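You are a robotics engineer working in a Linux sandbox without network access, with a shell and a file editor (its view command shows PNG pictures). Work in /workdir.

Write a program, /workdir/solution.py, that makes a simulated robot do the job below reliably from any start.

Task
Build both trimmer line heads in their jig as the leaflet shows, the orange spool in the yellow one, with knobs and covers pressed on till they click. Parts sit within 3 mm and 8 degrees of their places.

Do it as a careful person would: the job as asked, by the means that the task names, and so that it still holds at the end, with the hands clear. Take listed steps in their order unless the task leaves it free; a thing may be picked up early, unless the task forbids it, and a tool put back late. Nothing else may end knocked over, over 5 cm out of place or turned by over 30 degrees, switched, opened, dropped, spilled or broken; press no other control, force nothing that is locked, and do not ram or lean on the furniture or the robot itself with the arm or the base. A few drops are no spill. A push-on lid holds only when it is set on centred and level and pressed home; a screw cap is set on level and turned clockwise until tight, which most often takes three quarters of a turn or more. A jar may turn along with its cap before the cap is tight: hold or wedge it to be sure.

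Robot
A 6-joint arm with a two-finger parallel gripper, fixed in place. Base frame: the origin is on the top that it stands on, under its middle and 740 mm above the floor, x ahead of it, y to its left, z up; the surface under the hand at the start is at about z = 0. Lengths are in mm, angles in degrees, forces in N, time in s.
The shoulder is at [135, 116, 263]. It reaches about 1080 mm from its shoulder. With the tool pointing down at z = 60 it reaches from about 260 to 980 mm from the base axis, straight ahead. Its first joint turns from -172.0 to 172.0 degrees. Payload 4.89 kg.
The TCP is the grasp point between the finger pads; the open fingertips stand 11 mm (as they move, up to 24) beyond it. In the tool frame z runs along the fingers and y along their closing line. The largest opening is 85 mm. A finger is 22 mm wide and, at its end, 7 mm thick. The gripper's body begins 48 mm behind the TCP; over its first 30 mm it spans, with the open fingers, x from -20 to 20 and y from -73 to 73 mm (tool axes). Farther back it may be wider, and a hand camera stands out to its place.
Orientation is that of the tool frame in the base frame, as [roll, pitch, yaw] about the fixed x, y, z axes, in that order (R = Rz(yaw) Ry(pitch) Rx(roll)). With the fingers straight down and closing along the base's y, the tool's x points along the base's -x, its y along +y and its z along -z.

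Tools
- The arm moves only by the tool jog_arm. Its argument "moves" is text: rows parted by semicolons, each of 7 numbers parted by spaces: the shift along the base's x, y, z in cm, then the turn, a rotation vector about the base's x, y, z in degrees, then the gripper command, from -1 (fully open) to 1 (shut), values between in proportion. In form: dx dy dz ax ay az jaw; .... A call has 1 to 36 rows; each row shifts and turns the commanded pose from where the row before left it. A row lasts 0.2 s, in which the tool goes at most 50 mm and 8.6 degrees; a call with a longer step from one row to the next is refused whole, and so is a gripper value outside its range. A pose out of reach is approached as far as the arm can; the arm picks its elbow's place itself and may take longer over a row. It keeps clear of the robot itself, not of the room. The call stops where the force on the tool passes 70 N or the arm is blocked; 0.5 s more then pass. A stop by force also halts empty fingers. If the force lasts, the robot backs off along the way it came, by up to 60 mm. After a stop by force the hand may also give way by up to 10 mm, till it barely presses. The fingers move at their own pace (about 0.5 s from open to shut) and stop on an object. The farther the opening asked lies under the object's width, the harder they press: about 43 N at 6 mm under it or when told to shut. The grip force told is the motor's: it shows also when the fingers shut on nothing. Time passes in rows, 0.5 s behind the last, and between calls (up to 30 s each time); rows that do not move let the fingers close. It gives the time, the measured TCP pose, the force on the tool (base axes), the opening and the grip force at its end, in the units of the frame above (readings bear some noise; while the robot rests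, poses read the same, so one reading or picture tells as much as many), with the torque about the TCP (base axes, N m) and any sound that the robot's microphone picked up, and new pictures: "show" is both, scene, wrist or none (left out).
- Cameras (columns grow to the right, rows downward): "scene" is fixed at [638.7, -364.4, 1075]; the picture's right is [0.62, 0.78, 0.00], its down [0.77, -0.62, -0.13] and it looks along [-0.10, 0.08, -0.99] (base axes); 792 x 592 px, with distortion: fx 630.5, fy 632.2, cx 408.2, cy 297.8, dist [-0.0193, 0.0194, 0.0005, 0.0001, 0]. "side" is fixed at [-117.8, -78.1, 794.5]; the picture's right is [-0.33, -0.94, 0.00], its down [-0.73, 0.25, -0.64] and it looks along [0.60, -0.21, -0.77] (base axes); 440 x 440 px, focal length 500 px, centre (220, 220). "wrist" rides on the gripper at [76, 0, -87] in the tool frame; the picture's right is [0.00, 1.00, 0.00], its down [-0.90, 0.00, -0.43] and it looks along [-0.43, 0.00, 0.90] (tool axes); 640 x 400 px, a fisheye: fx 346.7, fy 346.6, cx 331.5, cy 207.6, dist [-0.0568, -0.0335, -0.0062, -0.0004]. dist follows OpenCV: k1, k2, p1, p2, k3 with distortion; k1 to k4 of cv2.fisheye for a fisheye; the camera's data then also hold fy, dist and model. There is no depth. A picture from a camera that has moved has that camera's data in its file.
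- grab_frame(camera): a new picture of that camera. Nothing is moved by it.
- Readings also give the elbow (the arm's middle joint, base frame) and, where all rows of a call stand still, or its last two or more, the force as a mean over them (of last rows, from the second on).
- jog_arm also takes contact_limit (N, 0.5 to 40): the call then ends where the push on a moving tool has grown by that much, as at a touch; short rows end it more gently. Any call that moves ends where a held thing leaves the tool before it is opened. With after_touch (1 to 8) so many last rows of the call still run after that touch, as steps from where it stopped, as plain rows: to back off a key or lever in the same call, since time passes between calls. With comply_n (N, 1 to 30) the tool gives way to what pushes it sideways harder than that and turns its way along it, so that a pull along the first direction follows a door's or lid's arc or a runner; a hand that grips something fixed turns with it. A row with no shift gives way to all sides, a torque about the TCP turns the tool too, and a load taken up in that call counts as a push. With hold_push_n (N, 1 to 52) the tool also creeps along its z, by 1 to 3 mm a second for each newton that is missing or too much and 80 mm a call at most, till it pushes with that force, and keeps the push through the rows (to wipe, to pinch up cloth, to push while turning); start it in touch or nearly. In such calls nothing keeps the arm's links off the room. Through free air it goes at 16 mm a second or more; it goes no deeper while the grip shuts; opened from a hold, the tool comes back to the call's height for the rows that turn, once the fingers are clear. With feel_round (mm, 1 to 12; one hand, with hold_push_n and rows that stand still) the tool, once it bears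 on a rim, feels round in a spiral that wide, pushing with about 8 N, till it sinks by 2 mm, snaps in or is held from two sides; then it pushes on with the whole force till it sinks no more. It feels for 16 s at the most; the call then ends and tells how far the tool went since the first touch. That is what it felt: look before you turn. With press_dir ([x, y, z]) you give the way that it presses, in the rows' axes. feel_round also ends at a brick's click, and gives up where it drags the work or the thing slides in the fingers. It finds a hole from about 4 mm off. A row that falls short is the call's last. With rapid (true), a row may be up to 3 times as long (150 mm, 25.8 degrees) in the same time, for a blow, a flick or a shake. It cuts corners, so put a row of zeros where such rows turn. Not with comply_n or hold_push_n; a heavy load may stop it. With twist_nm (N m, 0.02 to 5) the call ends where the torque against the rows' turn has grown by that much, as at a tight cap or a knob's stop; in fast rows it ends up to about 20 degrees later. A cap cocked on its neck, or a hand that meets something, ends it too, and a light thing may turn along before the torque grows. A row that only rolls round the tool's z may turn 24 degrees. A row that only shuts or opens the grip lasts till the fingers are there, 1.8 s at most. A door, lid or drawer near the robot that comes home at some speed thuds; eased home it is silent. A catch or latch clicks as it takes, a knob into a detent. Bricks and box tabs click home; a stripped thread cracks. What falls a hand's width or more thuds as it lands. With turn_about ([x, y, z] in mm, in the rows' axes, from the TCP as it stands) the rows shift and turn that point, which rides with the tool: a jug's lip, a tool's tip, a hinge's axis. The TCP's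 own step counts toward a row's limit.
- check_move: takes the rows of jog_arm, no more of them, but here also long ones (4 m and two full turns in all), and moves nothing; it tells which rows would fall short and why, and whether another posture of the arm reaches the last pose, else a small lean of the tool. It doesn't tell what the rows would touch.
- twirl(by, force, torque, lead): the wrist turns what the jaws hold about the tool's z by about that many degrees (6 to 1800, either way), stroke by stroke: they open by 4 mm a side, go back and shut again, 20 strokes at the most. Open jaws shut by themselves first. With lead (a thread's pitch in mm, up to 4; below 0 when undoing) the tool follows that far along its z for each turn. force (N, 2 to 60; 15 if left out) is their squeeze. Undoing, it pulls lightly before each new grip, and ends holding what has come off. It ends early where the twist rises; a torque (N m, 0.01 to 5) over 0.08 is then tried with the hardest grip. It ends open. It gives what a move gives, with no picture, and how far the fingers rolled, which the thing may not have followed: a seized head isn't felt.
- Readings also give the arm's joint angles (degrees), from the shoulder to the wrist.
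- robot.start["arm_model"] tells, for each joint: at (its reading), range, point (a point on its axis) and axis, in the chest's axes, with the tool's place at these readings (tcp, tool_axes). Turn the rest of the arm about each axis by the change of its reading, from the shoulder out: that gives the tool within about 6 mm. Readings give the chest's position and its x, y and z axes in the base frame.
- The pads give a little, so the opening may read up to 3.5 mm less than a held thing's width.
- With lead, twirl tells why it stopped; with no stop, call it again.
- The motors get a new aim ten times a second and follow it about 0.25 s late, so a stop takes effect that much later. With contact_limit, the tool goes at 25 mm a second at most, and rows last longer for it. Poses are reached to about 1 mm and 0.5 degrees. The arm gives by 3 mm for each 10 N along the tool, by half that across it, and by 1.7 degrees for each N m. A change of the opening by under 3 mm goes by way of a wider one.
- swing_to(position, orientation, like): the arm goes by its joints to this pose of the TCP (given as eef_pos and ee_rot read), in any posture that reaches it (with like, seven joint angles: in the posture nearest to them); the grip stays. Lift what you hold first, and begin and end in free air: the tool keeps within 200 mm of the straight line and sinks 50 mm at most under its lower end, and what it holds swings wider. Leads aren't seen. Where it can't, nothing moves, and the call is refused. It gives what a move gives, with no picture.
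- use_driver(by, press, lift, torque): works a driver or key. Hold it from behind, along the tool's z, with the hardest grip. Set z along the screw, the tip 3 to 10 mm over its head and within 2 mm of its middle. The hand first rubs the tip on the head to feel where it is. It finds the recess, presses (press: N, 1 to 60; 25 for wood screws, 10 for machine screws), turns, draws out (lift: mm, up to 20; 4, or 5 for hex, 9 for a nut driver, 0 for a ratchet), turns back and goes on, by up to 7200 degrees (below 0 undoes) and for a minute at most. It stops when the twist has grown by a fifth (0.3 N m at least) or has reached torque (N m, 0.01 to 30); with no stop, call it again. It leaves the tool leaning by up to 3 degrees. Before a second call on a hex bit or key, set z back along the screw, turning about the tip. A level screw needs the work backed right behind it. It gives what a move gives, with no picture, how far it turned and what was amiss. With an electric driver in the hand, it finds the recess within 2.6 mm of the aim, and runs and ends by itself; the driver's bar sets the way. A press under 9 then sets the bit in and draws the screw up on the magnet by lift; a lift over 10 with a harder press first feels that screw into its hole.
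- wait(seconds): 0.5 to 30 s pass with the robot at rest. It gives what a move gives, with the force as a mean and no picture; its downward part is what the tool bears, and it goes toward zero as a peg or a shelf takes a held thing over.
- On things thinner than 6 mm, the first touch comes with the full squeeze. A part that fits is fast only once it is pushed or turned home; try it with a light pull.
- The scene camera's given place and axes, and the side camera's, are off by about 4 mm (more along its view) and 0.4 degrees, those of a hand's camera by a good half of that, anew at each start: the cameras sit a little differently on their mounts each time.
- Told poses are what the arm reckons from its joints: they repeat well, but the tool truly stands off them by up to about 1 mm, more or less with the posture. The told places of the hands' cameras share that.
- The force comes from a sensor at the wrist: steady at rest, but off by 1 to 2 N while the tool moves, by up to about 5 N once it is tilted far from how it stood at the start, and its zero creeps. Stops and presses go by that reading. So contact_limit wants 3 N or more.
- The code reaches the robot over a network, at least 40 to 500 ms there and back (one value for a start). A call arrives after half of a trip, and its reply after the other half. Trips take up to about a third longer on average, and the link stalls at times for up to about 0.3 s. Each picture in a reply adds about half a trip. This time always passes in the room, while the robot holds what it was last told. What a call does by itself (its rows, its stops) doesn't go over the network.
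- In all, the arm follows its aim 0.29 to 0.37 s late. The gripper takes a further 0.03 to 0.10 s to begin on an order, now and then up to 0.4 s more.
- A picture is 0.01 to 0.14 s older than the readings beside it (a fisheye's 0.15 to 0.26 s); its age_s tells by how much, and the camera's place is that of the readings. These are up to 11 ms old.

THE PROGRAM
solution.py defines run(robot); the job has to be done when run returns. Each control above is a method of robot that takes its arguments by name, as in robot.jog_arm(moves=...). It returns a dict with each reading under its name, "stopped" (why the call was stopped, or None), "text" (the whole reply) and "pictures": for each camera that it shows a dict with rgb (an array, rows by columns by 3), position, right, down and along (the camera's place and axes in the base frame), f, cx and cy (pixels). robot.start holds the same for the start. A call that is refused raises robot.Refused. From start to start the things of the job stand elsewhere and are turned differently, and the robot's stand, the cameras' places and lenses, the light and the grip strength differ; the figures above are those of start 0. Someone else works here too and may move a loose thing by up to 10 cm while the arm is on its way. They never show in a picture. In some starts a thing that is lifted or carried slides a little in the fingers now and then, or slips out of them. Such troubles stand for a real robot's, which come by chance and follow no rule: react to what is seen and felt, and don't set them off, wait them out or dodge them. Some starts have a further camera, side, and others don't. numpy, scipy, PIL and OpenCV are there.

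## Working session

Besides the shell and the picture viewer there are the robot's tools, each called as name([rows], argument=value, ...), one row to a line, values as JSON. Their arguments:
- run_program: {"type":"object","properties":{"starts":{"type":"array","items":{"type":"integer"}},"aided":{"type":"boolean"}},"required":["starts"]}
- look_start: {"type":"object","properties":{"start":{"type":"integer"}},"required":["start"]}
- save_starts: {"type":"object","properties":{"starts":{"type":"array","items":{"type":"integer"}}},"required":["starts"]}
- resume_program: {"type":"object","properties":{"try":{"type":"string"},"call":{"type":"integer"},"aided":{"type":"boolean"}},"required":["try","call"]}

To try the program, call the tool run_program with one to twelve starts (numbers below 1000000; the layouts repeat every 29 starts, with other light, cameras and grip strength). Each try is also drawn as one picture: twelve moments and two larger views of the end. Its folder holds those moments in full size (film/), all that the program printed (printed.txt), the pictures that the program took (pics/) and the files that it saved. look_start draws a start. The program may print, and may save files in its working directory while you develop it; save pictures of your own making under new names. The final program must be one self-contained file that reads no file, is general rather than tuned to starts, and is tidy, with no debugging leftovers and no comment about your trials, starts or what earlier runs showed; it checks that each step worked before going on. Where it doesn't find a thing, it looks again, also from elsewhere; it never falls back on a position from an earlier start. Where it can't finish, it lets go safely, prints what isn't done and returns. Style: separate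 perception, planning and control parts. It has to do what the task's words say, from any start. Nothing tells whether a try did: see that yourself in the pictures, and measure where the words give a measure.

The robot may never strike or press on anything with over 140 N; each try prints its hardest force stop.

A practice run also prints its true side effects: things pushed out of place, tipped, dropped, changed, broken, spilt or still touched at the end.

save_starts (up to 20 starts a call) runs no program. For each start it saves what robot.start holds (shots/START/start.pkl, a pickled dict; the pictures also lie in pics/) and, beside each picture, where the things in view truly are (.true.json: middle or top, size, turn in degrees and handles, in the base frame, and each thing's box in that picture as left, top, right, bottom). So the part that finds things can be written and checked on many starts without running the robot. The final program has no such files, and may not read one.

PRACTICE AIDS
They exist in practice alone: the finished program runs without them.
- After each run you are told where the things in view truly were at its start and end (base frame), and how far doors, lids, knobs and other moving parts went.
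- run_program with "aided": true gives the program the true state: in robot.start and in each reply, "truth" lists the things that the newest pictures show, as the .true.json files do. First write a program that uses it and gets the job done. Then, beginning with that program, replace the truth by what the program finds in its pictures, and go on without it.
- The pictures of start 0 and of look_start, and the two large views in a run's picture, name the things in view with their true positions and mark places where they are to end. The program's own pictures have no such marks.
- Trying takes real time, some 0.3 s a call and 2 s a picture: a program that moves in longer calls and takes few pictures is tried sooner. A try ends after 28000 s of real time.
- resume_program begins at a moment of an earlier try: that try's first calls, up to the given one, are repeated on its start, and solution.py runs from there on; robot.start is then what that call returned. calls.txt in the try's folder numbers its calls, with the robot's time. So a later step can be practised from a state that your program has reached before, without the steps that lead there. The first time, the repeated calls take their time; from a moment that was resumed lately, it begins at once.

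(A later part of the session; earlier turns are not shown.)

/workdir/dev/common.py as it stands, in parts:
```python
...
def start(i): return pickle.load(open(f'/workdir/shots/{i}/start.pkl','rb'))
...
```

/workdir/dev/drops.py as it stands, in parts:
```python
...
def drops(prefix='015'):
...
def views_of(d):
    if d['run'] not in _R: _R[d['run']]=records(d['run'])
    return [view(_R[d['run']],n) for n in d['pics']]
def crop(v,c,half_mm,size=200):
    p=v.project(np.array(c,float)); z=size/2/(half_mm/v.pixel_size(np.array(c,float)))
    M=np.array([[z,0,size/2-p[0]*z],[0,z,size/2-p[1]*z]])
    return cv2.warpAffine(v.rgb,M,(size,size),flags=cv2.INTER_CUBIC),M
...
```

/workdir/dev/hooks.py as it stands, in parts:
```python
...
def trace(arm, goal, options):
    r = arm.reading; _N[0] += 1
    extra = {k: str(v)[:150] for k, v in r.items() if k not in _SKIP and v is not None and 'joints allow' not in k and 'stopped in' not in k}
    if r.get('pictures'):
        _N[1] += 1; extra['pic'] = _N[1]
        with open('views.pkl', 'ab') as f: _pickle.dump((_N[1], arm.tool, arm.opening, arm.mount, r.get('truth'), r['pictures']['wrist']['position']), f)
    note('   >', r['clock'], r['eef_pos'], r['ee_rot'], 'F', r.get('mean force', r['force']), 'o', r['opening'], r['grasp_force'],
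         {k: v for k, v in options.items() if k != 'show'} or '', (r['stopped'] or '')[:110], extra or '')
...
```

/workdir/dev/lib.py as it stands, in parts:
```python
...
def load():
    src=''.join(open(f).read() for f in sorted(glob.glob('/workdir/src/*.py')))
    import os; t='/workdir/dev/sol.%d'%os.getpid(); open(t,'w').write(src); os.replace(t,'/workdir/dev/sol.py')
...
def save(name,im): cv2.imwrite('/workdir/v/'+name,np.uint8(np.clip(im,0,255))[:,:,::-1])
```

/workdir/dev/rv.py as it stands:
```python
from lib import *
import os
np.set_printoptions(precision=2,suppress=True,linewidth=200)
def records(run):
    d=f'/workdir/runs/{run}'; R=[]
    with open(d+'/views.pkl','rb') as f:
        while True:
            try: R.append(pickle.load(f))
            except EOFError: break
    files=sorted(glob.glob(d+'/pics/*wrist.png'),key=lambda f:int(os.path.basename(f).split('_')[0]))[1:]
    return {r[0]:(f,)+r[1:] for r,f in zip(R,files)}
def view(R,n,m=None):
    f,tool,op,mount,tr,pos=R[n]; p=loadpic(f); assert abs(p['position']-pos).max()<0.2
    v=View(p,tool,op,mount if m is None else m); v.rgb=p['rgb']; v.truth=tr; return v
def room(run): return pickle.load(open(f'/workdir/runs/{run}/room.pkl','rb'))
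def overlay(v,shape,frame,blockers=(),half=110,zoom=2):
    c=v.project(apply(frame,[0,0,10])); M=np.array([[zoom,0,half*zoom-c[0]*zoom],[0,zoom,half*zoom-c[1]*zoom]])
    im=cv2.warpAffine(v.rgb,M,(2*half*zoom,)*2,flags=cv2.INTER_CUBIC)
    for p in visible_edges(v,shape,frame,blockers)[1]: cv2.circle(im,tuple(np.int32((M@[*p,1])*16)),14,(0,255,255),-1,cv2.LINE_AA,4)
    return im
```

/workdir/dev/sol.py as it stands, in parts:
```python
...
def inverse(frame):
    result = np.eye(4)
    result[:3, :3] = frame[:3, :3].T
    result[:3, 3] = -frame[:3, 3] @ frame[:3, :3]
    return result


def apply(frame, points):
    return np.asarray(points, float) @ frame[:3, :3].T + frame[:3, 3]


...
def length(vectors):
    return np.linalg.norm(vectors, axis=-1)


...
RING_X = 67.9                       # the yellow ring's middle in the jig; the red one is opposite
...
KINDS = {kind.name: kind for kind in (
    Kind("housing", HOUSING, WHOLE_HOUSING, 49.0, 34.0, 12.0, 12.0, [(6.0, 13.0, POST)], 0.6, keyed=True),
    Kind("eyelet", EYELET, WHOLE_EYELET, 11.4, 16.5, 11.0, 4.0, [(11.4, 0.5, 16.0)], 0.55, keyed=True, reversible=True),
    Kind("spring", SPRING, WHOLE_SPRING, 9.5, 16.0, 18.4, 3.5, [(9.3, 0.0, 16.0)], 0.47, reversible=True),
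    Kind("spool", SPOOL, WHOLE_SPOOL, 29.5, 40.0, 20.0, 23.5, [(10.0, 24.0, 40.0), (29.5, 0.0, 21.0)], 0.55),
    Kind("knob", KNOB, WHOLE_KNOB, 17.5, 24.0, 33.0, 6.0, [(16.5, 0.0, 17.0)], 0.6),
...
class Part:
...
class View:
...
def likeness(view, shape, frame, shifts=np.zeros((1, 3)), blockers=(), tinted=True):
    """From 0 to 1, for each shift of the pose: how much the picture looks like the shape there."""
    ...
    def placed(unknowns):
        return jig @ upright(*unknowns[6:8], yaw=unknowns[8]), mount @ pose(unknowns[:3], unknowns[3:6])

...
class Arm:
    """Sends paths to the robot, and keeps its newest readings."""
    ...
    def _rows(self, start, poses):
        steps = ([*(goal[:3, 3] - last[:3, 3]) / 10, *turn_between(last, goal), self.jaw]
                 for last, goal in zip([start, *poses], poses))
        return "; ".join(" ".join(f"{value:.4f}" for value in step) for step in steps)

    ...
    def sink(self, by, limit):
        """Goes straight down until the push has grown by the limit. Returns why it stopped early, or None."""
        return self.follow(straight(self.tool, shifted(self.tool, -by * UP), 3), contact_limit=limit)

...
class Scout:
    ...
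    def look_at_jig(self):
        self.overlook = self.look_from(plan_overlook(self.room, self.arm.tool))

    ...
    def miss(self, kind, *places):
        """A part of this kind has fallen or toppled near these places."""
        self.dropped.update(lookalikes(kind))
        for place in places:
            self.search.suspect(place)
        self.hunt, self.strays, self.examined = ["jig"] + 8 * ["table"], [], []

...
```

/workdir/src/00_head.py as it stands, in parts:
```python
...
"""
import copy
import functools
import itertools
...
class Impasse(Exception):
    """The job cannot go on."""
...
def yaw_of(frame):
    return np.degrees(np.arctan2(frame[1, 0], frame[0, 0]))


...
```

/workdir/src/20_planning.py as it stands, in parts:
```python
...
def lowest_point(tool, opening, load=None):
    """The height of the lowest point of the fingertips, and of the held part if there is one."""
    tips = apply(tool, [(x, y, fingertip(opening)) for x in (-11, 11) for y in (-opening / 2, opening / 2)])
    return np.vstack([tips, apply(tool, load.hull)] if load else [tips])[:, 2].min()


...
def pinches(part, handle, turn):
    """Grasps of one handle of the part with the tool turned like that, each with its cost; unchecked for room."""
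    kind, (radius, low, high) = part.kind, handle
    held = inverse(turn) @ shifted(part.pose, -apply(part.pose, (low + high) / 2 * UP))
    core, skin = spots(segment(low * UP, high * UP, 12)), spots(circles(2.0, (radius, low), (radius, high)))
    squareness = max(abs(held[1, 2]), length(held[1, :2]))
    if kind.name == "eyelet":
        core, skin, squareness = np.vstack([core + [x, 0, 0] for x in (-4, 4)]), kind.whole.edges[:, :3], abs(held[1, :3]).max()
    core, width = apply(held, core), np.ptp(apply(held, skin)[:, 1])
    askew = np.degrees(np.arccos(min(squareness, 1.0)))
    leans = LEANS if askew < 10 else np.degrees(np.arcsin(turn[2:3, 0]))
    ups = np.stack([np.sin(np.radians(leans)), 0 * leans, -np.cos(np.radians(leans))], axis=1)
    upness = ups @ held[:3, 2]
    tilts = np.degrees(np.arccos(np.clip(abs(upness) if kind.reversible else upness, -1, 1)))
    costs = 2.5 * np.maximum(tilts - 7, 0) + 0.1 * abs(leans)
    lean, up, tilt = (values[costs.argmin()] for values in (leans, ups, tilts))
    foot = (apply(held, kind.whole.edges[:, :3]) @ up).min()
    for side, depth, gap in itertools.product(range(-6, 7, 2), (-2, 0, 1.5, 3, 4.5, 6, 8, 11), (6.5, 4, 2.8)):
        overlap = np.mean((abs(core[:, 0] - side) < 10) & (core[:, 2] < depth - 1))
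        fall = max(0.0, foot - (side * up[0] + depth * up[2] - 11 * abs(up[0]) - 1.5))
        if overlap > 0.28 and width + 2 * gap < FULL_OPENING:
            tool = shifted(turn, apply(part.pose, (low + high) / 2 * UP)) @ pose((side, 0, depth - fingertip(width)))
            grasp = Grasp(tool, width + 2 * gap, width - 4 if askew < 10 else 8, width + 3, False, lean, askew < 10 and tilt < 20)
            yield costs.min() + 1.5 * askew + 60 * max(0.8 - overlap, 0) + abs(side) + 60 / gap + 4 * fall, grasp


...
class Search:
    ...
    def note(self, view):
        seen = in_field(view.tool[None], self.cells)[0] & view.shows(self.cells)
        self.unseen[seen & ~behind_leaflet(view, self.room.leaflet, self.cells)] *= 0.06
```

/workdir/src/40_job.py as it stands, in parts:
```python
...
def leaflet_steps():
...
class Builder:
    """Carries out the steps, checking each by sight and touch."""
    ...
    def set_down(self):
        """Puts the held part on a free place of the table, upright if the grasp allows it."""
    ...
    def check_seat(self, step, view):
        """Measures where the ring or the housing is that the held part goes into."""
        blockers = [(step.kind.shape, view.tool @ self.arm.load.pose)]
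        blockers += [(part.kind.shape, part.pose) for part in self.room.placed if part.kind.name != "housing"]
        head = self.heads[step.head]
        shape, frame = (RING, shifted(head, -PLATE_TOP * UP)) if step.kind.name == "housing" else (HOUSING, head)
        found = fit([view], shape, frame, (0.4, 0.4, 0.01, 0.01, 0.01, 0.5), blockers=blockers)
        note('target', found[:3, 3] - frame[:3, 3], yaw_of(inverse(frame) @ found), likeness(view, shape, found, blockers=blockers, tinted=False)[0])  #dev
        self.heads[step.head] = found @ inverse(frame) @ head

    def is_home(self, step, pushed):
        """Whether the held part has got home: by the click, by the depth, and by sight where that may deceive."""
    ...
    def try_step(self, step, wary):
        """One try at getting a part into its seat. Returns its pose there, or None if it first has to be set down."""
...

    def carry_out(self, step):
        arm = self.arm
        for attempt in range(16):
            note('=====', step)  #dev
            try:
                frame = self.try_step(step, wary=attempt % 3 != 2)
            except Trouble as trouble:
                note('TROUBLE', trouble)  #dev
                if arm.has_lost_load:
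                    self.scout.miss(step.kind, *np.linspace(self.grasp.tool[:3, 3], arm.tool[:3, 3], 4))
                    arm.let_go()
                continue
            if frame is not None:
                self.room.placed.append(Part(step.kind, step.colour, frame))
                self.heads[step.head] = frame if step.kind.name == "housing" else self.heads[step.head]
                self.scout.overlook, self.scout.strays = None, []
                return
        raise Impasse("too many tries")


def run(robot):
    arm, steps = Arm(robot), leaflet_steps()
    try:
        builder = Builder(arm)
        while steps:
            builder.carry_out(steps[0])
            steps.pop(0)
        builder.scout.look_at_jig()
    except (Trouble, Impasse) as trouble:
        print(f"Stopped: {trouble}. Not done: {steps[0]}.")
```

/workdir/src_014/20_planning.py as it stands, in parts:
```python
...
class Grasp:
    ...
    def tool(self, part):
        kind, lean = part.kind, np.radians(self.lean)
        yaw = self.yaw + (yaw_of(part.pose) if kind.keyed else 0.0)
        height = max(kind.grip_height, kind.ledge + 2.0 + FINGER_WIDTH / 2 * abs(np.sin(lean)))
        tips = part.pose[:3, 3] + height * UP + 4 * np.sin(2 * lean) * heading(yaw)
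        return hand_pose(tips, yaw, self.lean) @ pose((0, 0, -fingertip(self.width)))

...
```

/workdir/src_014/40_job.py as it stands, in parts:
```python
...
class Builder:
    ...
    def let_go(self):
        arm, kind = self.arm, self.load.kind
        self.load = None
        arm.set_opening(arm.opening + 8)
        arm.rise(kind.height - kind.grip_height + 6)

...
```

View /workdir/runs/016_start20/film.png

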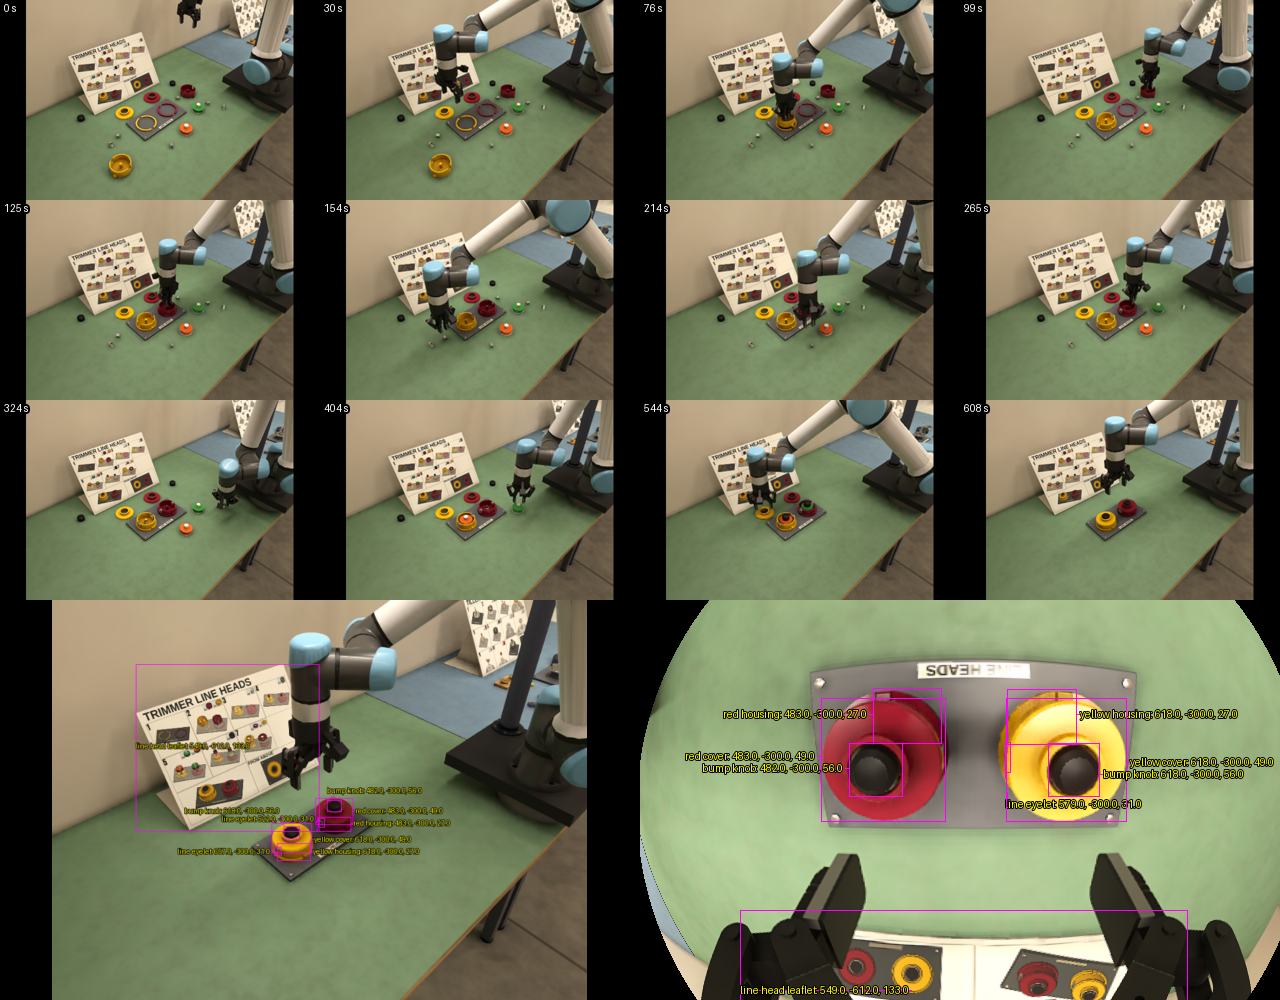

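```bash
cd /workdir && cat dev/exp4.py; ls runs; ls shots/18 shots/18/pics; python3 - <<'E'
import json,glob
for s in (18,28):
    for f in sorted(glob.glob(f'/workdir/shots/{s}/**/*.true.json',recursive=True)):
        d=json.load(open(f)); print(f); 
        d=d if isinstance(d,list) else d.get('things',d)
        print([(t['name'][-10:],t['centre'][:2]) for t in d])
E
```

```text
def run(robot):
    b = Builder(robot); arm = b.arm
    jig, leaflet, arm.mount = _pickle.load(open('/workdir/runs/012_start1/room.pkl', 'rb'))
    b.room = Room(jig, leaflet); arm.jaw = 1.0
    b.heads = {c: jig @ upright(x, 0, PLATE_TOP) for c, x in (("yellow", RING_X), ("red", -RING_X))}
    step = leaflet_steps()[0]
    b.load = Part(step.kind, 'yellow', pose((0.25, 0.07, 35.7)) @ pose(turn=(0, 0, -90.31)) @ pose(turn=(180, 0, 0)))
    rng = np.random.default_rng(1)
    def measure():
        view = arm.look()
        flat = fit([view], HOUSING, view.tool @ b.load.pose, (1, 1, 0.01, 0.01, 0.01, 3))
        free = fit([view], HOUSING, flat, ANY_WAY)
        ring = fit([view], RING, jig @ upright(RING_X, 0), (1, 1, 0.01, 0.01, 0.01, 1), blockers=[(HOUSING, flat)])
        return view, flat, free, ring
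    def desc(f, ring):
        r = inverse(ring) @ f
        return '%5.2f %5.2f %5.2f yaw %5.2f tilt %5.2f %5.2f' % (*(r[:3, 3] - (0, 0, PLATE_TOP)), wrap(yaw_of(r), 180), *np.degrees(r[:2, 2]))
    arm.travel(straight(arm.tool, b.tool_over(step, step.mouth + 2, arm.tool), 8))
    for n in range(40):
        off = rng.uniform(-1, 1, 3) * (0.7, 0.7, 0.7)
        goal = b.tool_over(step, step.mouth + 2, arm.tool)
        goal = pose(goal[:3, 3] + (off[0], off[1], 0), (0, 0, off[2])) @ shifted(goal, -goal[:3, 3])
        arm.travel(straight(arm.tool, shifted(goal, (1.8, 1.8, 2.5)), 12) + [goal, goal])
        view, flat, free, ring = measure()
        b.load.pose = inverse(view.tool) @ flat
        z0 = arm.tool[2, 3]
        short = lambda: (arm.tool @ b.load.pose)[2, 3] - PLATE_TOP
        arm.sink(short() + 2, 7); s1 = short()
        line = 'T %2d flat %s | free %s | short %5.2f' % (n, desc(flat, ring), desc(free, ring), s1)
        if s1 > 0:
            view, flat2, free2, ring2 = measure()
            line += ' | then %s tq %s' % (desc(free2, ring2), arm.reading['ft_torque'])
            base = arm.tool
            ps = [pose(base[:3, 3] + 1.5 * heading(a), (0, 0, 1.0 * np.sin(np.radians(2 * a + 45)))) @ shifted(base, -base[:3, 3]) for a in range(0, 405, 45)] + [base, base]
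            arm.follow(ps, hold_push_n=7)
            line += ' | wiggle %5.2f' % short()
            view, flat2, free2, ring2 = measure()
            line += ' %s' % desc(free2, ring2)
        note(line)
        arm.travel(straight(arm.tool, b.tool_over(step, step.mouth + 4, arm.tool), 8))
003_start10
004_start29
005_start29
006_start29
007_start29
008_start29
008_start3
009_start29
009_start3
010_start18
011_start14
011_start15
011_start16
011_start19
012_start0
012_start1
012_start2
012_start4
012_start5
012_start6
012_start7
012_start8
013_start1
014_start10
014_start11
014_start12
014_start13
014_start16
014_start17
014_start19
014_start5
014_start8
014_start9
015_start0
015_start1
015_start2
015_start4
015_start6
015_start7
016_start0
016_start20
016_start21
shots/18:
pics
start.pkl

shots/18/pics:
000_scene.json
000_scene.png
000_scene.true.json
000_side.json
000_side.png
000_side.true.json
000_wrist.json
000_wrist.png
000_wrist.true.json
/workdir/shots/18/pics/000_scene.true.json
[('ine eyelet', [252.0, -876.0]), ('ine eyelet', [393.0, -688.0]), ('ow housing', [521.0, -557.0]), ('oil spring', [280.0, -786.0]), ('line spool', [333.0, -744.0]), ('ine eyelet', [-123.0, -360.0]), ('ine eyelet', [123.0, -401.0]), ('ed housing', [302.0, -403.0]), ('oil spring', [-143.0, -300.0]), ('line spool', [147.0, -287.0]), ('bump knob', [369.0, -927.0]), ('llow cover', [133.0, -656.0]), ('bump knob', [66.0, -441.0]), ('red cover', [17.0, -539.0]), ('ad leaflet', [-52.0, -745.0])]
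/workdir/shots/18/pics/000_side.true.json
[('ine eyelet', [252.0, -876.0]), ('ine eyelet', [393.0, -688.0]), ('ow housing', [521.0, -557.0]), ('oil spring', [280.0, -786.0]), ('line spool', [333.0, -744.0]), ('ine eyelet', [-123.0, -360.0]), ('ine eyelet', [123.0, -401.0]), ('ed housing', [302.0, -403.0]), ('oil spring', [-143.0, -300.0]), ('line spool', [147.0, -287.0]), ('bump knob', [369.0, -927.0]), ('llow cover', [133.0, -656.0]), ('bump knob', [66.0, -441.0]), ('red cover', [17.0, -539.0]), ('ad leaflet', [-52.0, -745.0])]
/workdir/shots/18/pics/000_wrist.true.json
[('ine eyelet', [252.0, -876.0]), ('ine eyelet', [393.0, -688.0]), ('ow housing', [521.0, -557.0]), ('oil spring', [280.0, -786.0]), ('line spool', [333.0, -744.0]), ('ine eyelet', [-123.0, -360.0]), ('ine eyelet', [123.0, -401.0]), ('ed housing', [302.0, -403.0]), ('oil spring', [-143.0, -300.0]), ('line spool', [147.0, -287.0]), ('bump knob', [369.0, -927.0]), ('llow cover', [133.0, -656.0]), ('bump knob', [66.0, -441.0]), ('red cover', [17.0, -539.0]), ('ad leaflet', [-52.0, -745.0])]
/workdir/shots/28/pics/000_scene.true.json
[('ine eyelet', [693.0, -470.0]), ('ine eyelet', [759.0, -594.0]), ('ow housing', [688.0, -204.0]), ('oil spring', [504.0, -387.0]), ('line spool', [913.0, -306.0]), ('ine eyelet', [322.0, -386.0]), ('ine eyelet', [270.0, -408.0]), ('ed housing', [505.0, -129.0]), ('oil spring', [238.0, -178.0]), ('line spool', [292.0, -299.0]), ('bump knob', [755.0, -436.0]), ('llow cover', [595.0, -451.0]), ('bump knob', [368.0, -208.0]), ('red cover', [401.0, -454.0])]
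/workdir/shots/28/pics/000_side.true.json
[('ine eyelet', [693.0, -470.0]), ('ine eyelet', [759.0, -594.0]), ('ow housing', [688.0, -204.0]), ('oil spring', [504.0, -387.0]), ('line spool', [913.0, -306.0]), ('ine eyelet', [322.0, -386.0]), ('ine eyelet', [270.0, -408.0]), ('ed housing', [505.0, -129.0]), ('oil spring', [238.0, -178.0]), ('line spool', [292.0, -299.0]), ('bump knob', [755.0, -436.0]), ('llow cover', [595.0, -451.0]), ('bump knob', [368.0, -208.0]), ('red cover', [401.0, -454.0])]
/workdir/shots/28/pics/000_wrist.true.json
[('ine eyelet', [693.0, -470.0]), ('ine eyelet', [759.0, -594.0]), ('ow housing', [688.0, -204.0]), ('oil spring', [504.0, -387.0]), ('line spool', [913.0, -306.0]), ('ine eyelet', [322.0, -386.0]), ('ine eyelet', [270.0, -408.0]), ('ed housing', [505.0, -129.0]), ('oil spring', [238.0, -178.0]), ('line spool', [292.0, -299.0]), ('bump knob', [755.0, -436.0]), ('llow cover', [595.0, -451.0]), ('bump knob', [368.0, -208.0]), ('red cover', [401.0, -454.0])]
```

look_start(start=47)

```text
clock: 0.0
eef_pos: [16.8, -467.9, 343.4]
ee_rot: [179.9, -0.1, -179.9]
force: [0.0, 0.0, 0.0]
ft_torque: [0.0, 0.0, 0.0]
opening: 85.2
grasp_force: 0.0
joint angles: [-111.8, -3.8, 0.0, 108.7, 104.9, 90.1, -111.9]
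elbow: [76.9, 22.8, 687.0]
chest position: [-0.0, -0.1, 262.9]
chest axes: [[1.0, 0.0, 0.0], [0.0, 1.0, 0.0], [0.0, 0.0, 1.0]]
pictures: runs/017_start47/pics/000_scene.png, runs/017_start47/pics/000_wrist.png, runs/017_start47/pics/000_side.png
```

View /workdir/runs/017_start47/pics/000_scene.png

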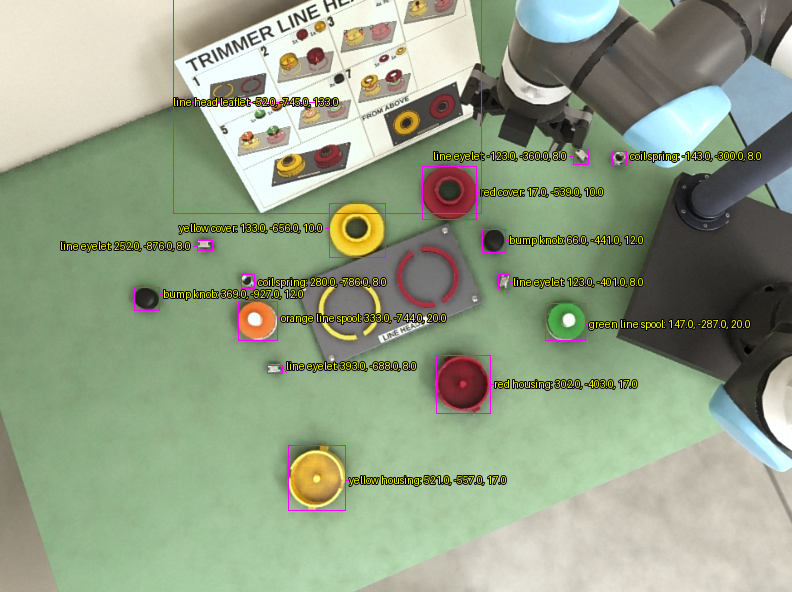

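View /workdir/runs/010_start18/film.png

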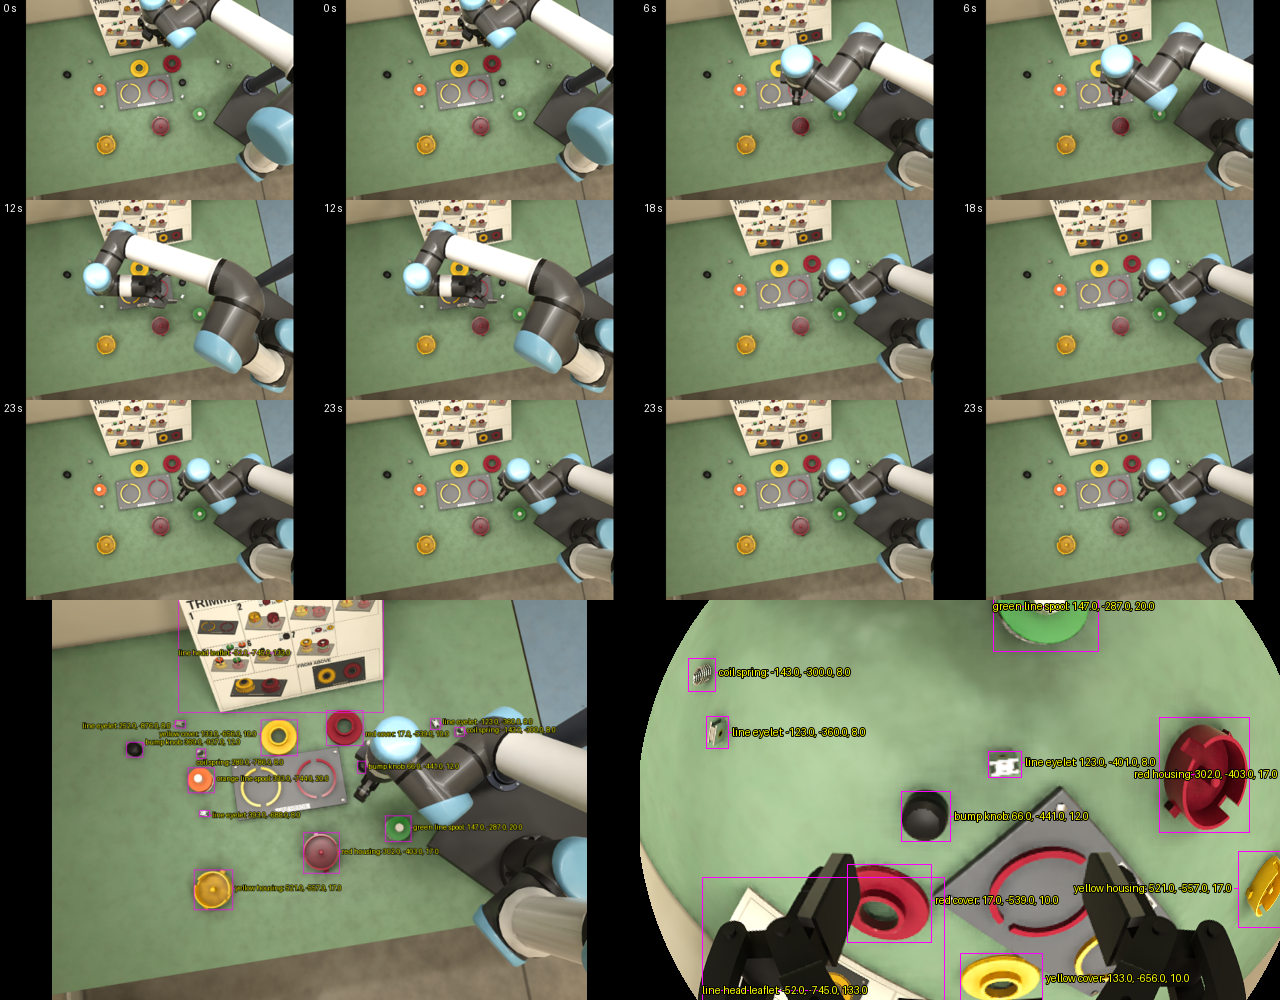

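```bash
cd /workdir && cat runs/010_start18/printed.txt | cut -c1-600 | head -60; cat dev/exp3.py; python3 -c "
import pickle;S=pickle.load(open('shots/18/start.pkl','rb'));print(S['arm_model']); print(S['text'][:3000]); print(S['pictures']['side']['position'])"
```

```text
def run(robot):
    a=Arm(robot)
    note(a.reading['joint angles'], a.tool[:3,3])
    a.travel(straight(a.tool, shifted(a.tool,(0,0,340-a.tool[2,3])),30))
    a.travel(traverse(a.tool, hand_pose((200,-480,340),180),0))
    a.travel(traverse(a.tool, hand_pose((200,-480,340),180-60),0))
    for lean in (60,85):
        a.travel(straight(a.tool, hand_pose((170,-430,340),125,lean),30)); a.look()
    a.travel(straight(a.tool, hand_pose((200,-480,340),120),30))
    a.travel(traverse(a.tool, hand_pose((100,-400,150),90),0))
    note(a.reading['joint angles'],a.reading['elbow'],arm_posture(a.tool[None]))
    for xy in ((60,-400),(30,-400),(0,-390),(-40,-380),(-80,-370),(-123,-360),(-143,-300),(-200,-280)):
        for z in (150,25):
            P=straight(a.tool,hand_pose((*xy,z),90),60)
            note(xy,z,robot.check_move(moves=a._rows(a.tool,P))['text'][:600])
    a.overview()
{'at': [-104.56, 19.67, 0.0, 94.46, 114.08, 89.98, -104.51], 'range': [[-170.0, 170.0], [-95.0, 112.0], [0.0, 0.0], [2.0, 164.0], [-66.0, 273.0], [-170.0, 170.0], [-175.0, 175.0]], 'point': [[60.0, 0.0, 0.0], [193.6, -34.7, 0.0], [193.6, -34.7, 0.0], [30.8, -140.2, 400.2], [-59.1, -486.5, 240.0], [63.8, -518.4, 240.0], [38.7, -615.1, 139.9]], 'axis': [[0.0, 0.0, 1.0], [0.9679, -0.2514, 0.0], [0.0, 0.0, 0.0], [0.9679, -0.2514, 0.0], [-0.9679, 0.2514, 0.0], [0.2514, 0.9679, 0.0008], [0.0006, 0.0007, -1.0]], 'slides': [False, False, False, False, False, False, False], 'tcp': [38.8, -615.0, -2.1], 'tool_axes': [[-1.0, 0.0008, -0.0006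], [0.0008, 1.0, 0.0007], [0.0006, 0.0007, -1.0]]}
clock: 0.0
eef_pos: [38.7, -615.2, 260.9]
ee_rot: [180.0, 0.0, 179.9]
force: [0.0, 0.0, 0.0]
ft_torque: [0.0, 0.0, 0.0]
opening: 85.3
grasp_force: 0.1
joint angles: [-104.6, 19.7, 0.0, 94.5, 114.1, 90.0, -104.5]
elbow: [31.0, -140.0, 663.0]
chest position: [0.1, 0.1, 263.0]
chest axes: [[1.0, -0.0002, 0.0], [0.0002, 1.0, 0.0], [0.0, 0.0, 1.0]]
[ 893.5 -831.5  815.4]
```

```bash
cd /workdir && grep -v '^   >' runs/010_start18/log.txt | cut -c1-700; ls runs/010_start18/pics
```

```text
[-104.6, 19.7, 0.0, 94.5, 114.1, 90.0, -104.5] [  38.7 -615.2  260.9]
[-103.8, 2.8, 0.0, 136.3, 139.4, 89.8, -13.7] [62.0, -22.0, 688.0] (array([ True]), array([89.9]), array([[[ 124.24, -301.32,  390.8 ],
        [  -5.92, -269.48,  390.8 ],
        [   6.26, -219.7 ,  450.13],
        [  18.43, -169.92,  509.47],
        [  30.61, -120.15,  568.8 ]]]))
(60, -400) 150 would fall short: row 1 (row 1: the arm would meet the robot's body; short by 15.0 mm and 0.0 degrees; no clear posture reaches the last pose from here; it does with the tool turned by [0.0, 15.0, 0.0] degrees about the base axes)
(60, -400) 25 would fall short: row 3 (row 3: the arm would meet the robot's body; short by 11.0 mm and 0.0 degrees; no clear posture reaches the last pose from here; it does with the tool turned by [0.0, 15.0, 0.0] degrees about the base axes)
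(30, -400) 150 would fall short: row 1, 2 (row 1: the arm would meet the robot's body; short by 10.0 mm and 0.0 degrees; no clear posture reaches the last pose from here; it does with the tool turned by [0.0, 15.0, 0.0] degrees about the base axes)
(30, -400) 25 would fall short: row 2, 3 (row 2: the arm would meet the robot's body; short by 27.0 mm and 0.0 degrees; no clear posture reaches the last pose from here; it does with the tool turned by [0.0, 15.0, 0.0] degrees about the base axes)
(0, -390) 150 would fall short: row 1, 2 (row 1: the arm would meet the robot's body; short by 27.0 mm and 0.0 degrees; no clear posture reaches the last pose from here; it does with the tool turned by [11.0, 11.0, 0.0] degrees about the base axes)
(0, -390) 25 would fall short: row 1, 2, 3 (row 1: the arm would meet the robot's body; short by 11.0 mm and 0.0 degrees; no clear posture reaches the last pose from here; it does with the tool turned by [0.0, 30.0, 0.0] degrees about the base axes)
(-40, -380) 150 would fall short: row 1, 2, 3 (row 1: the arm would meet the robot's body; short by 25.0 mm and 0.0 degrees; no clear posture reaches the last pose from here; it does with the tool turned by [21.0, 21.0, 0.0] degrees about the base axes)
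(-40, -380) 25 would fall short: row 1, 2, 3, 4 (row 1: the arm would meet the robot's body; short by 15.0 mm and 0.0 degrees; no clear posture reaches the last pose from here; it does with the tool turned by [0.0, 30.0, 0.0] degrees about the base axes)
(-80, -370) 150 would fall short: row 1, 2, 3, 4 (row 1: the arm would meet the robot's body; short by 24.0 mm and 0.0 degrees; no clear posture reaches the last pose from here; it does with the tool turned by [21.0, 21.0, 0.0] degrees about the base axes)
(-80, -370) 25 would fall short: row 1, 2, 3, 4 (row 1: the arm would meet the robot's body; short by 26.0 mm and 0.0 degrees; no clear posture reaches the last pose from here)
(-123, -360) 150 would fall short: row 1, 2, 3, 4 (row 1: the arm would meet the robot's body; short by 36.0 mm and 0.0 degrees; no clear posture reaches the last pose from here)
(-123, -360) 25 would fall short: row 1, 2, 3, 4, 5 (row 1: the arm would meet the robot's body; short by 26.0 mm and 0.0 degrees; no clear posture reaches the last pose from here)
(-143, -300) 150 would fall short: row 1, 2, 3, 4, 5 (row 1: the arm would meet the robot's body; short by 33.0 mm and 0.0 degrees; no clear posture reaches the last pose from here; it does with the tool turned by [0.0, -30.0, 0.0] degrees about the base axes)
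(-143, -300) 25 would fall short: row 1, 2, 3, 4, 5 (row 1: the arm would meet the robot's body; short by 35.0 mm and 0.0 degrees; no clear posture reaches the last pose from here)
(-200, -280) 150 would fall short: row 1, 2, 3, 4, 5, 6 (row 1: the arm would meet the robot's body; short by 34.0 mm and 0.0 degrees; no clear posture reaches the last pose from here; it does with the tool turned by [11.0, -11.0, 0.0] degrees about the base axes)
(-200, -280) 25 would fall short: row 1, 2, 3, 4, 5, 6 (row 1: the arm would meet the robot's body; short by 36.0 mm and 0.0 degrees; no clear posture reaches the last pose from here)
000_scene.json
000_scene.png
000_side.json
000_side.png
000_wrist.json
000_wrist.png
006_wrist.json
006_wrist.png
009_wrist.json
009_wrist.png
029_scene.json
029_scene.png
```

```bash
cd /workdir/dev && cat > t16.py <<'E'
from drops import *
import sol
sol.note=lambda *a: None
ims=[]
for d in drops():
    key='%s:%d'%(d['run'][9:],d['pics'][0])
    if key not in ('4:41','7:47','7:54','4:55','6:34'): continue
    jig,leaf,_=room(d['run']); f=pickle.load(open('/tmp/ly_%s_%d.pkl'%(d['run'],d['pics'][0]),'rb'))
    kind=KINDS[d['name'].split()[-1]]; p=Part(kind,'',f,astray=True)
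    m=apply(inverse(jig),p.middle); m[0]-=np.sign(m[0])*RING_X
    print(key,d['name'],m,'r',length(m[:2]),'axes',(inverse(jig)@f)[:3,:3].T.round(2).tolist())
    ims.append(crop(views_of(d)[-1],p.middle,55,260)[0])
save('a.png',np.hstack(ims))
E
python3 t16.py
```

```text
4:41 spring [-23.22  -6.53  23.6 ] r 24.117411465394483 axes [[0.31, -0.06, 0.95], [0.91, -0.28, -0.31], [0.28, 0.96, -0.03]]
4:55 spring [-20.19  11.83  26.04] r 23.39900048283817 axes [[-0.0, -1.0, 0.0], [1.0, -0.0, -0.0], [0.0, 0.0, 1.0]]
6:34 eyelet [-43.37 -41.99  18.54] r 60.36092804570305 axes [[0.08, 1.0, 0.01], [-1.0, 0.08, 0.03], [0.03, -0.01, 1.0]]
7:47 spring [23.5   6.17 23.04] r 24.29411176844129 axes [[-0.45, -0.25, -0.86], [0.76, 0.4, -0.52], [0.47, -0.88, 0.01]]
7:54 eyelet [ 21.44 -17.84  19.29] r 27.892928942770737 axes [[0.03, 0.01, -1.0], [0.65, 0.76, 0.02], [0.76, -0.65, 0.01]]
```

View /workdir/v/a.png

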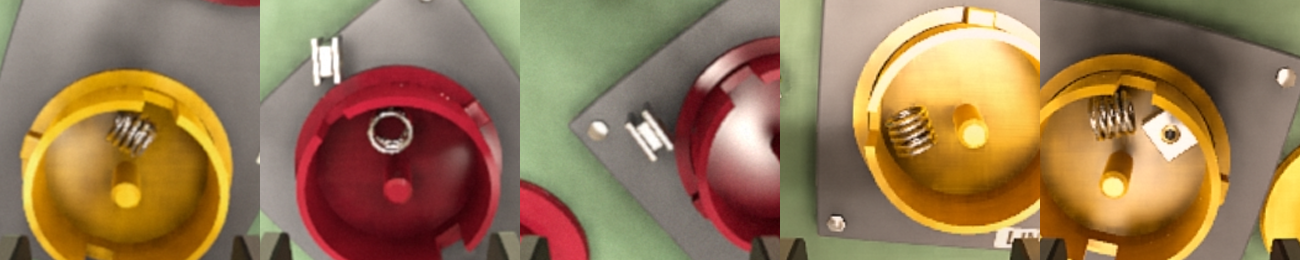

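```bash
cd /workdir && python3 - <<'E'
p='src/20_planning.py'; s=open(p).read()
s=s.replace("range(-6, 7, 2), (-2, 0, 1.5, 3, 4.5, 6, 8, 11)","(0, -3, 3, -6, 6, -8.5, 8.5, -11, 11), (-2, 0, 1.5, 3, 4.5, 6, 8, 11)")
open(p,'w').write(s)

p='src/40_job.py'; s=open(p).read()
a=s.index("    def carry_out(self, step):")
s=s[:a]+'''    def carry_out(self, step):
        arm = self.arm
        for attempt in range(16):
            note('=====', step)  #dev
            try:
                frame = self.try_step(step, wary=attempt % 3 != 2)
            except Trouble as trouble:
                note('TROUBLE', trouble)  #dev
                print(f"Trying again with the {step}: {trouble}.")
                if arm.has_lost_load:
                    self.scout.miss(step.kind, *np.linspace(self.grasp.tool[:3, 3], arm.tool[:3, 3], 4))
                    arm.let_go()
                continue
            if frame is not None:
                self.room.placed.append(Part(step.kind, step.colour, frame))
                self.heads[step.head] = frame if step.kind.name == "housing" else self.heads[step.head]
                self.scout.overlook, self.scout.strays = None, []
                return
        raise Impasse(f"the {step} took too many tries")

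    def withdraw(self):
        """Puts down what is still held, and takes the hand clear."""
        arm = self.arm
        with contextlib.suppress(Trouble):
            if arm.load:
                self.set_down()
        with contextlib.suppress(Trouble):
            if arm.load:                    # there was no free place, so it stays where it is
                arm.sink(lowest_point(arm.tool, arm.opening) - 1.2, 4)
                arm.let_go()
        with contextlib.suppress(Trouble):
            self.scout.look_at_jig()


def run(robot):
    steps, builder = leaflet_steps(), None
    try:
        builder = Builder(Arm(robot))
        while steps:
            builder.carry_out(steps[0])
            steps.pop(0)
    except (Trouble, Impasse) as trouble:
        print(f"Stopped: {trouble}.")
    if builder:
        builder.withdraw()
    print(f"Not done: {'; '.join(map(str, steps))}." if steps else "Both heads are built.")
'''
s=s.replace("""        note('target', found[:3, 3] - frame[:3, 3], yaw_of(inverse(frame) @ found), likeness(view, shape, found, blockers=blockers, tinted=False)[0])  #dev
        self.heads[step.head] = found @ inverse(frame) @ head
""","""        note('target', found[:3, 3] - frame[:3, 3], yaw_of(inverse(frame) @ found), likeness(view, shape, found, blockers=blockers, tinted=False)[0])  #dev
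        if likeness(view, shape, found, blockers=blockers, tinted=False)[0] > 0.3:
            self.heads[step.head] = found @ inverse(frame) @ head
""")
open(p,'w').write(s)
p='src/00_head.py'; s=open(p).read()
s=s.replace("import copy\n","import contextlib\nimport copy\n")
open(p,'w').write(s)
E
cat > dev/inject.py <<'E'

# practice only: lets go of the load somewhere on its way
_follow = Arm.follow
_INJ = dict(rng=None, count=0, load=None, left=None)
def _inject(self, poses, **options):
    I = _INJ
    if I['rng'] is None: I['rng'] = np.random.default_rng(int(abs(self.robot.start['eef_pos'][0]) * 10) + _SEED)
    rng = I['rng']
    if self.load is not None and self.load is not I['load']:
        I['load'] = self.load
        I['left'] = None
        if I['count'] < _MOST and rng.random() < _CHANCE.get(self.load.kind.name, 0.2):
            I['left'] = int(rng.integers(1, 8)) if rng.random() < 0.45 else int(rng.integers(8, 26))
    if self.load is not None and I['left'] is not None and not options and len(poses) > 1 and self.load.pose is not None:
        if I['left'] < min(len(poses), 30):
            k = max(I['left'], 1); I['left'] = None; I['count'] += 1
            route = list(poses[:32]) + [poses[:32][-1]] * 4
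            rows = self._rows(self.tool, route).split('; ')
            jaw = 1 - 2 * (self.opening + 7) / 85
            rows = [' '.join(r.split()[:6] + ['%.3f' % jaw]) if k - 1 <= i < k + 3 else r for i, r in enumerate(rows)]
            self.reading = self.robot.jog_arm(moves='; '.join(rows))
            trace(self, route[-1], {})
            note('TRUTH injected', self.load, 'at', route[k][:3, 3].round(), 'row', k, len(poses))
            return _follow(self, [self.tool] * 2)
        I['left'] -= len(poses)
    return _follow(self, poses, **options)
Arm.follow = _inject
_SEED, _MOST = 0, 5
_CHANCE = dict(housing=0.3, eyelet=0.25, spring=0.35, spool=0.35, knob=0.35, cover=0.35)
E
cd dev && python3 t15.py | grep -v "rights 1"; cd .. && dev/build.sh dev dev/inject.py
```

```text
0:86 orange spool  tilt 179/180 err 1.2 lean -33-> 51 rights 0 w 59.3 open 72.3 mid [5.2 0.1 1.9] | end tilt 96 fall 0.0 3s
1:67 knob          tilt 104/104 err 1.2 lean -33-> 51 rights 0 w 33.0 open 46.0 mid [ 6.3 -0.  -4.1] | end tilt 20 fall 0.0 2s
1:74 knob          tilt 105/104 err 1.1 lean -33-> 51 rights 0 w 33.0 open 41.0 mid [ 6.3  0.  -4.1] | end tilt 21 fall 0.0 2s
1:81 orange spool  tilt 140/139 err 1.7 lean -33-> 51 rights 0 w 59.0 open 72.0 mid [12.1 -0.  -0.2] | end tilt 56 fall 0.0 2s
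2:80 orange spool  tilt 141/139 err 2.1 lean -33-> 51 rights 0 w 59.0 open 72.0 mid [12.   0.  -0.1] | end tilt 57 fall 0.0 2s
4:41 spring        tilt  88/ 90 err 0.8 lean   0->  0 rights 0 w 23.1 open 31.1 mid [-11.    0.   -1.5] | end tilt 88 fall -0.0 3s
4:48 eyelet        tilt  89/ 90 err 0.7 lean   0-> 51 rights 0 w 19.5 open 32.5 mid [-0. -0.  2.] | end tilt 38 fall 0.0 1s
4:69 knob          tilt 175/180 err 3.3 lean -33-> 51 rights 0 w 33.8 open 46.8 mid [ 2.1  0.2 -3.2] | end tilt 91 fall -0.0 1s
6:75 knob          tilt 175/180 err 2.1 lean -33-> 51 rights 0 w 33.7 open 46.7 mid [ 2.1  0.2 -3.2] | end tilt 92 fall 0.0 1s
7:47 spring        tilt  89/ 90 err 0.6 lean  13-> 13 rights 0 w 20.3 open 28.3 mid [ 8.5 -0.  -1.5] | end tilt 89 fall 0.0 2s
7:54 eyelet        tilt  89/ 90 err 0.9 lean -11-> 51 rights 0 w 19.7 open 25.3 mid [-8.5  0.   2. ] | end tilt 29 fall -0.0 2s
7:89 orange spool  tilt 140/139 err 1.7 lean -33-> 51 rights 0 w 59.0 open 72.0 mid [12.1 -0.  -0.1] | end tilt 56 fall -0.0 2s
1878 solution.py
```

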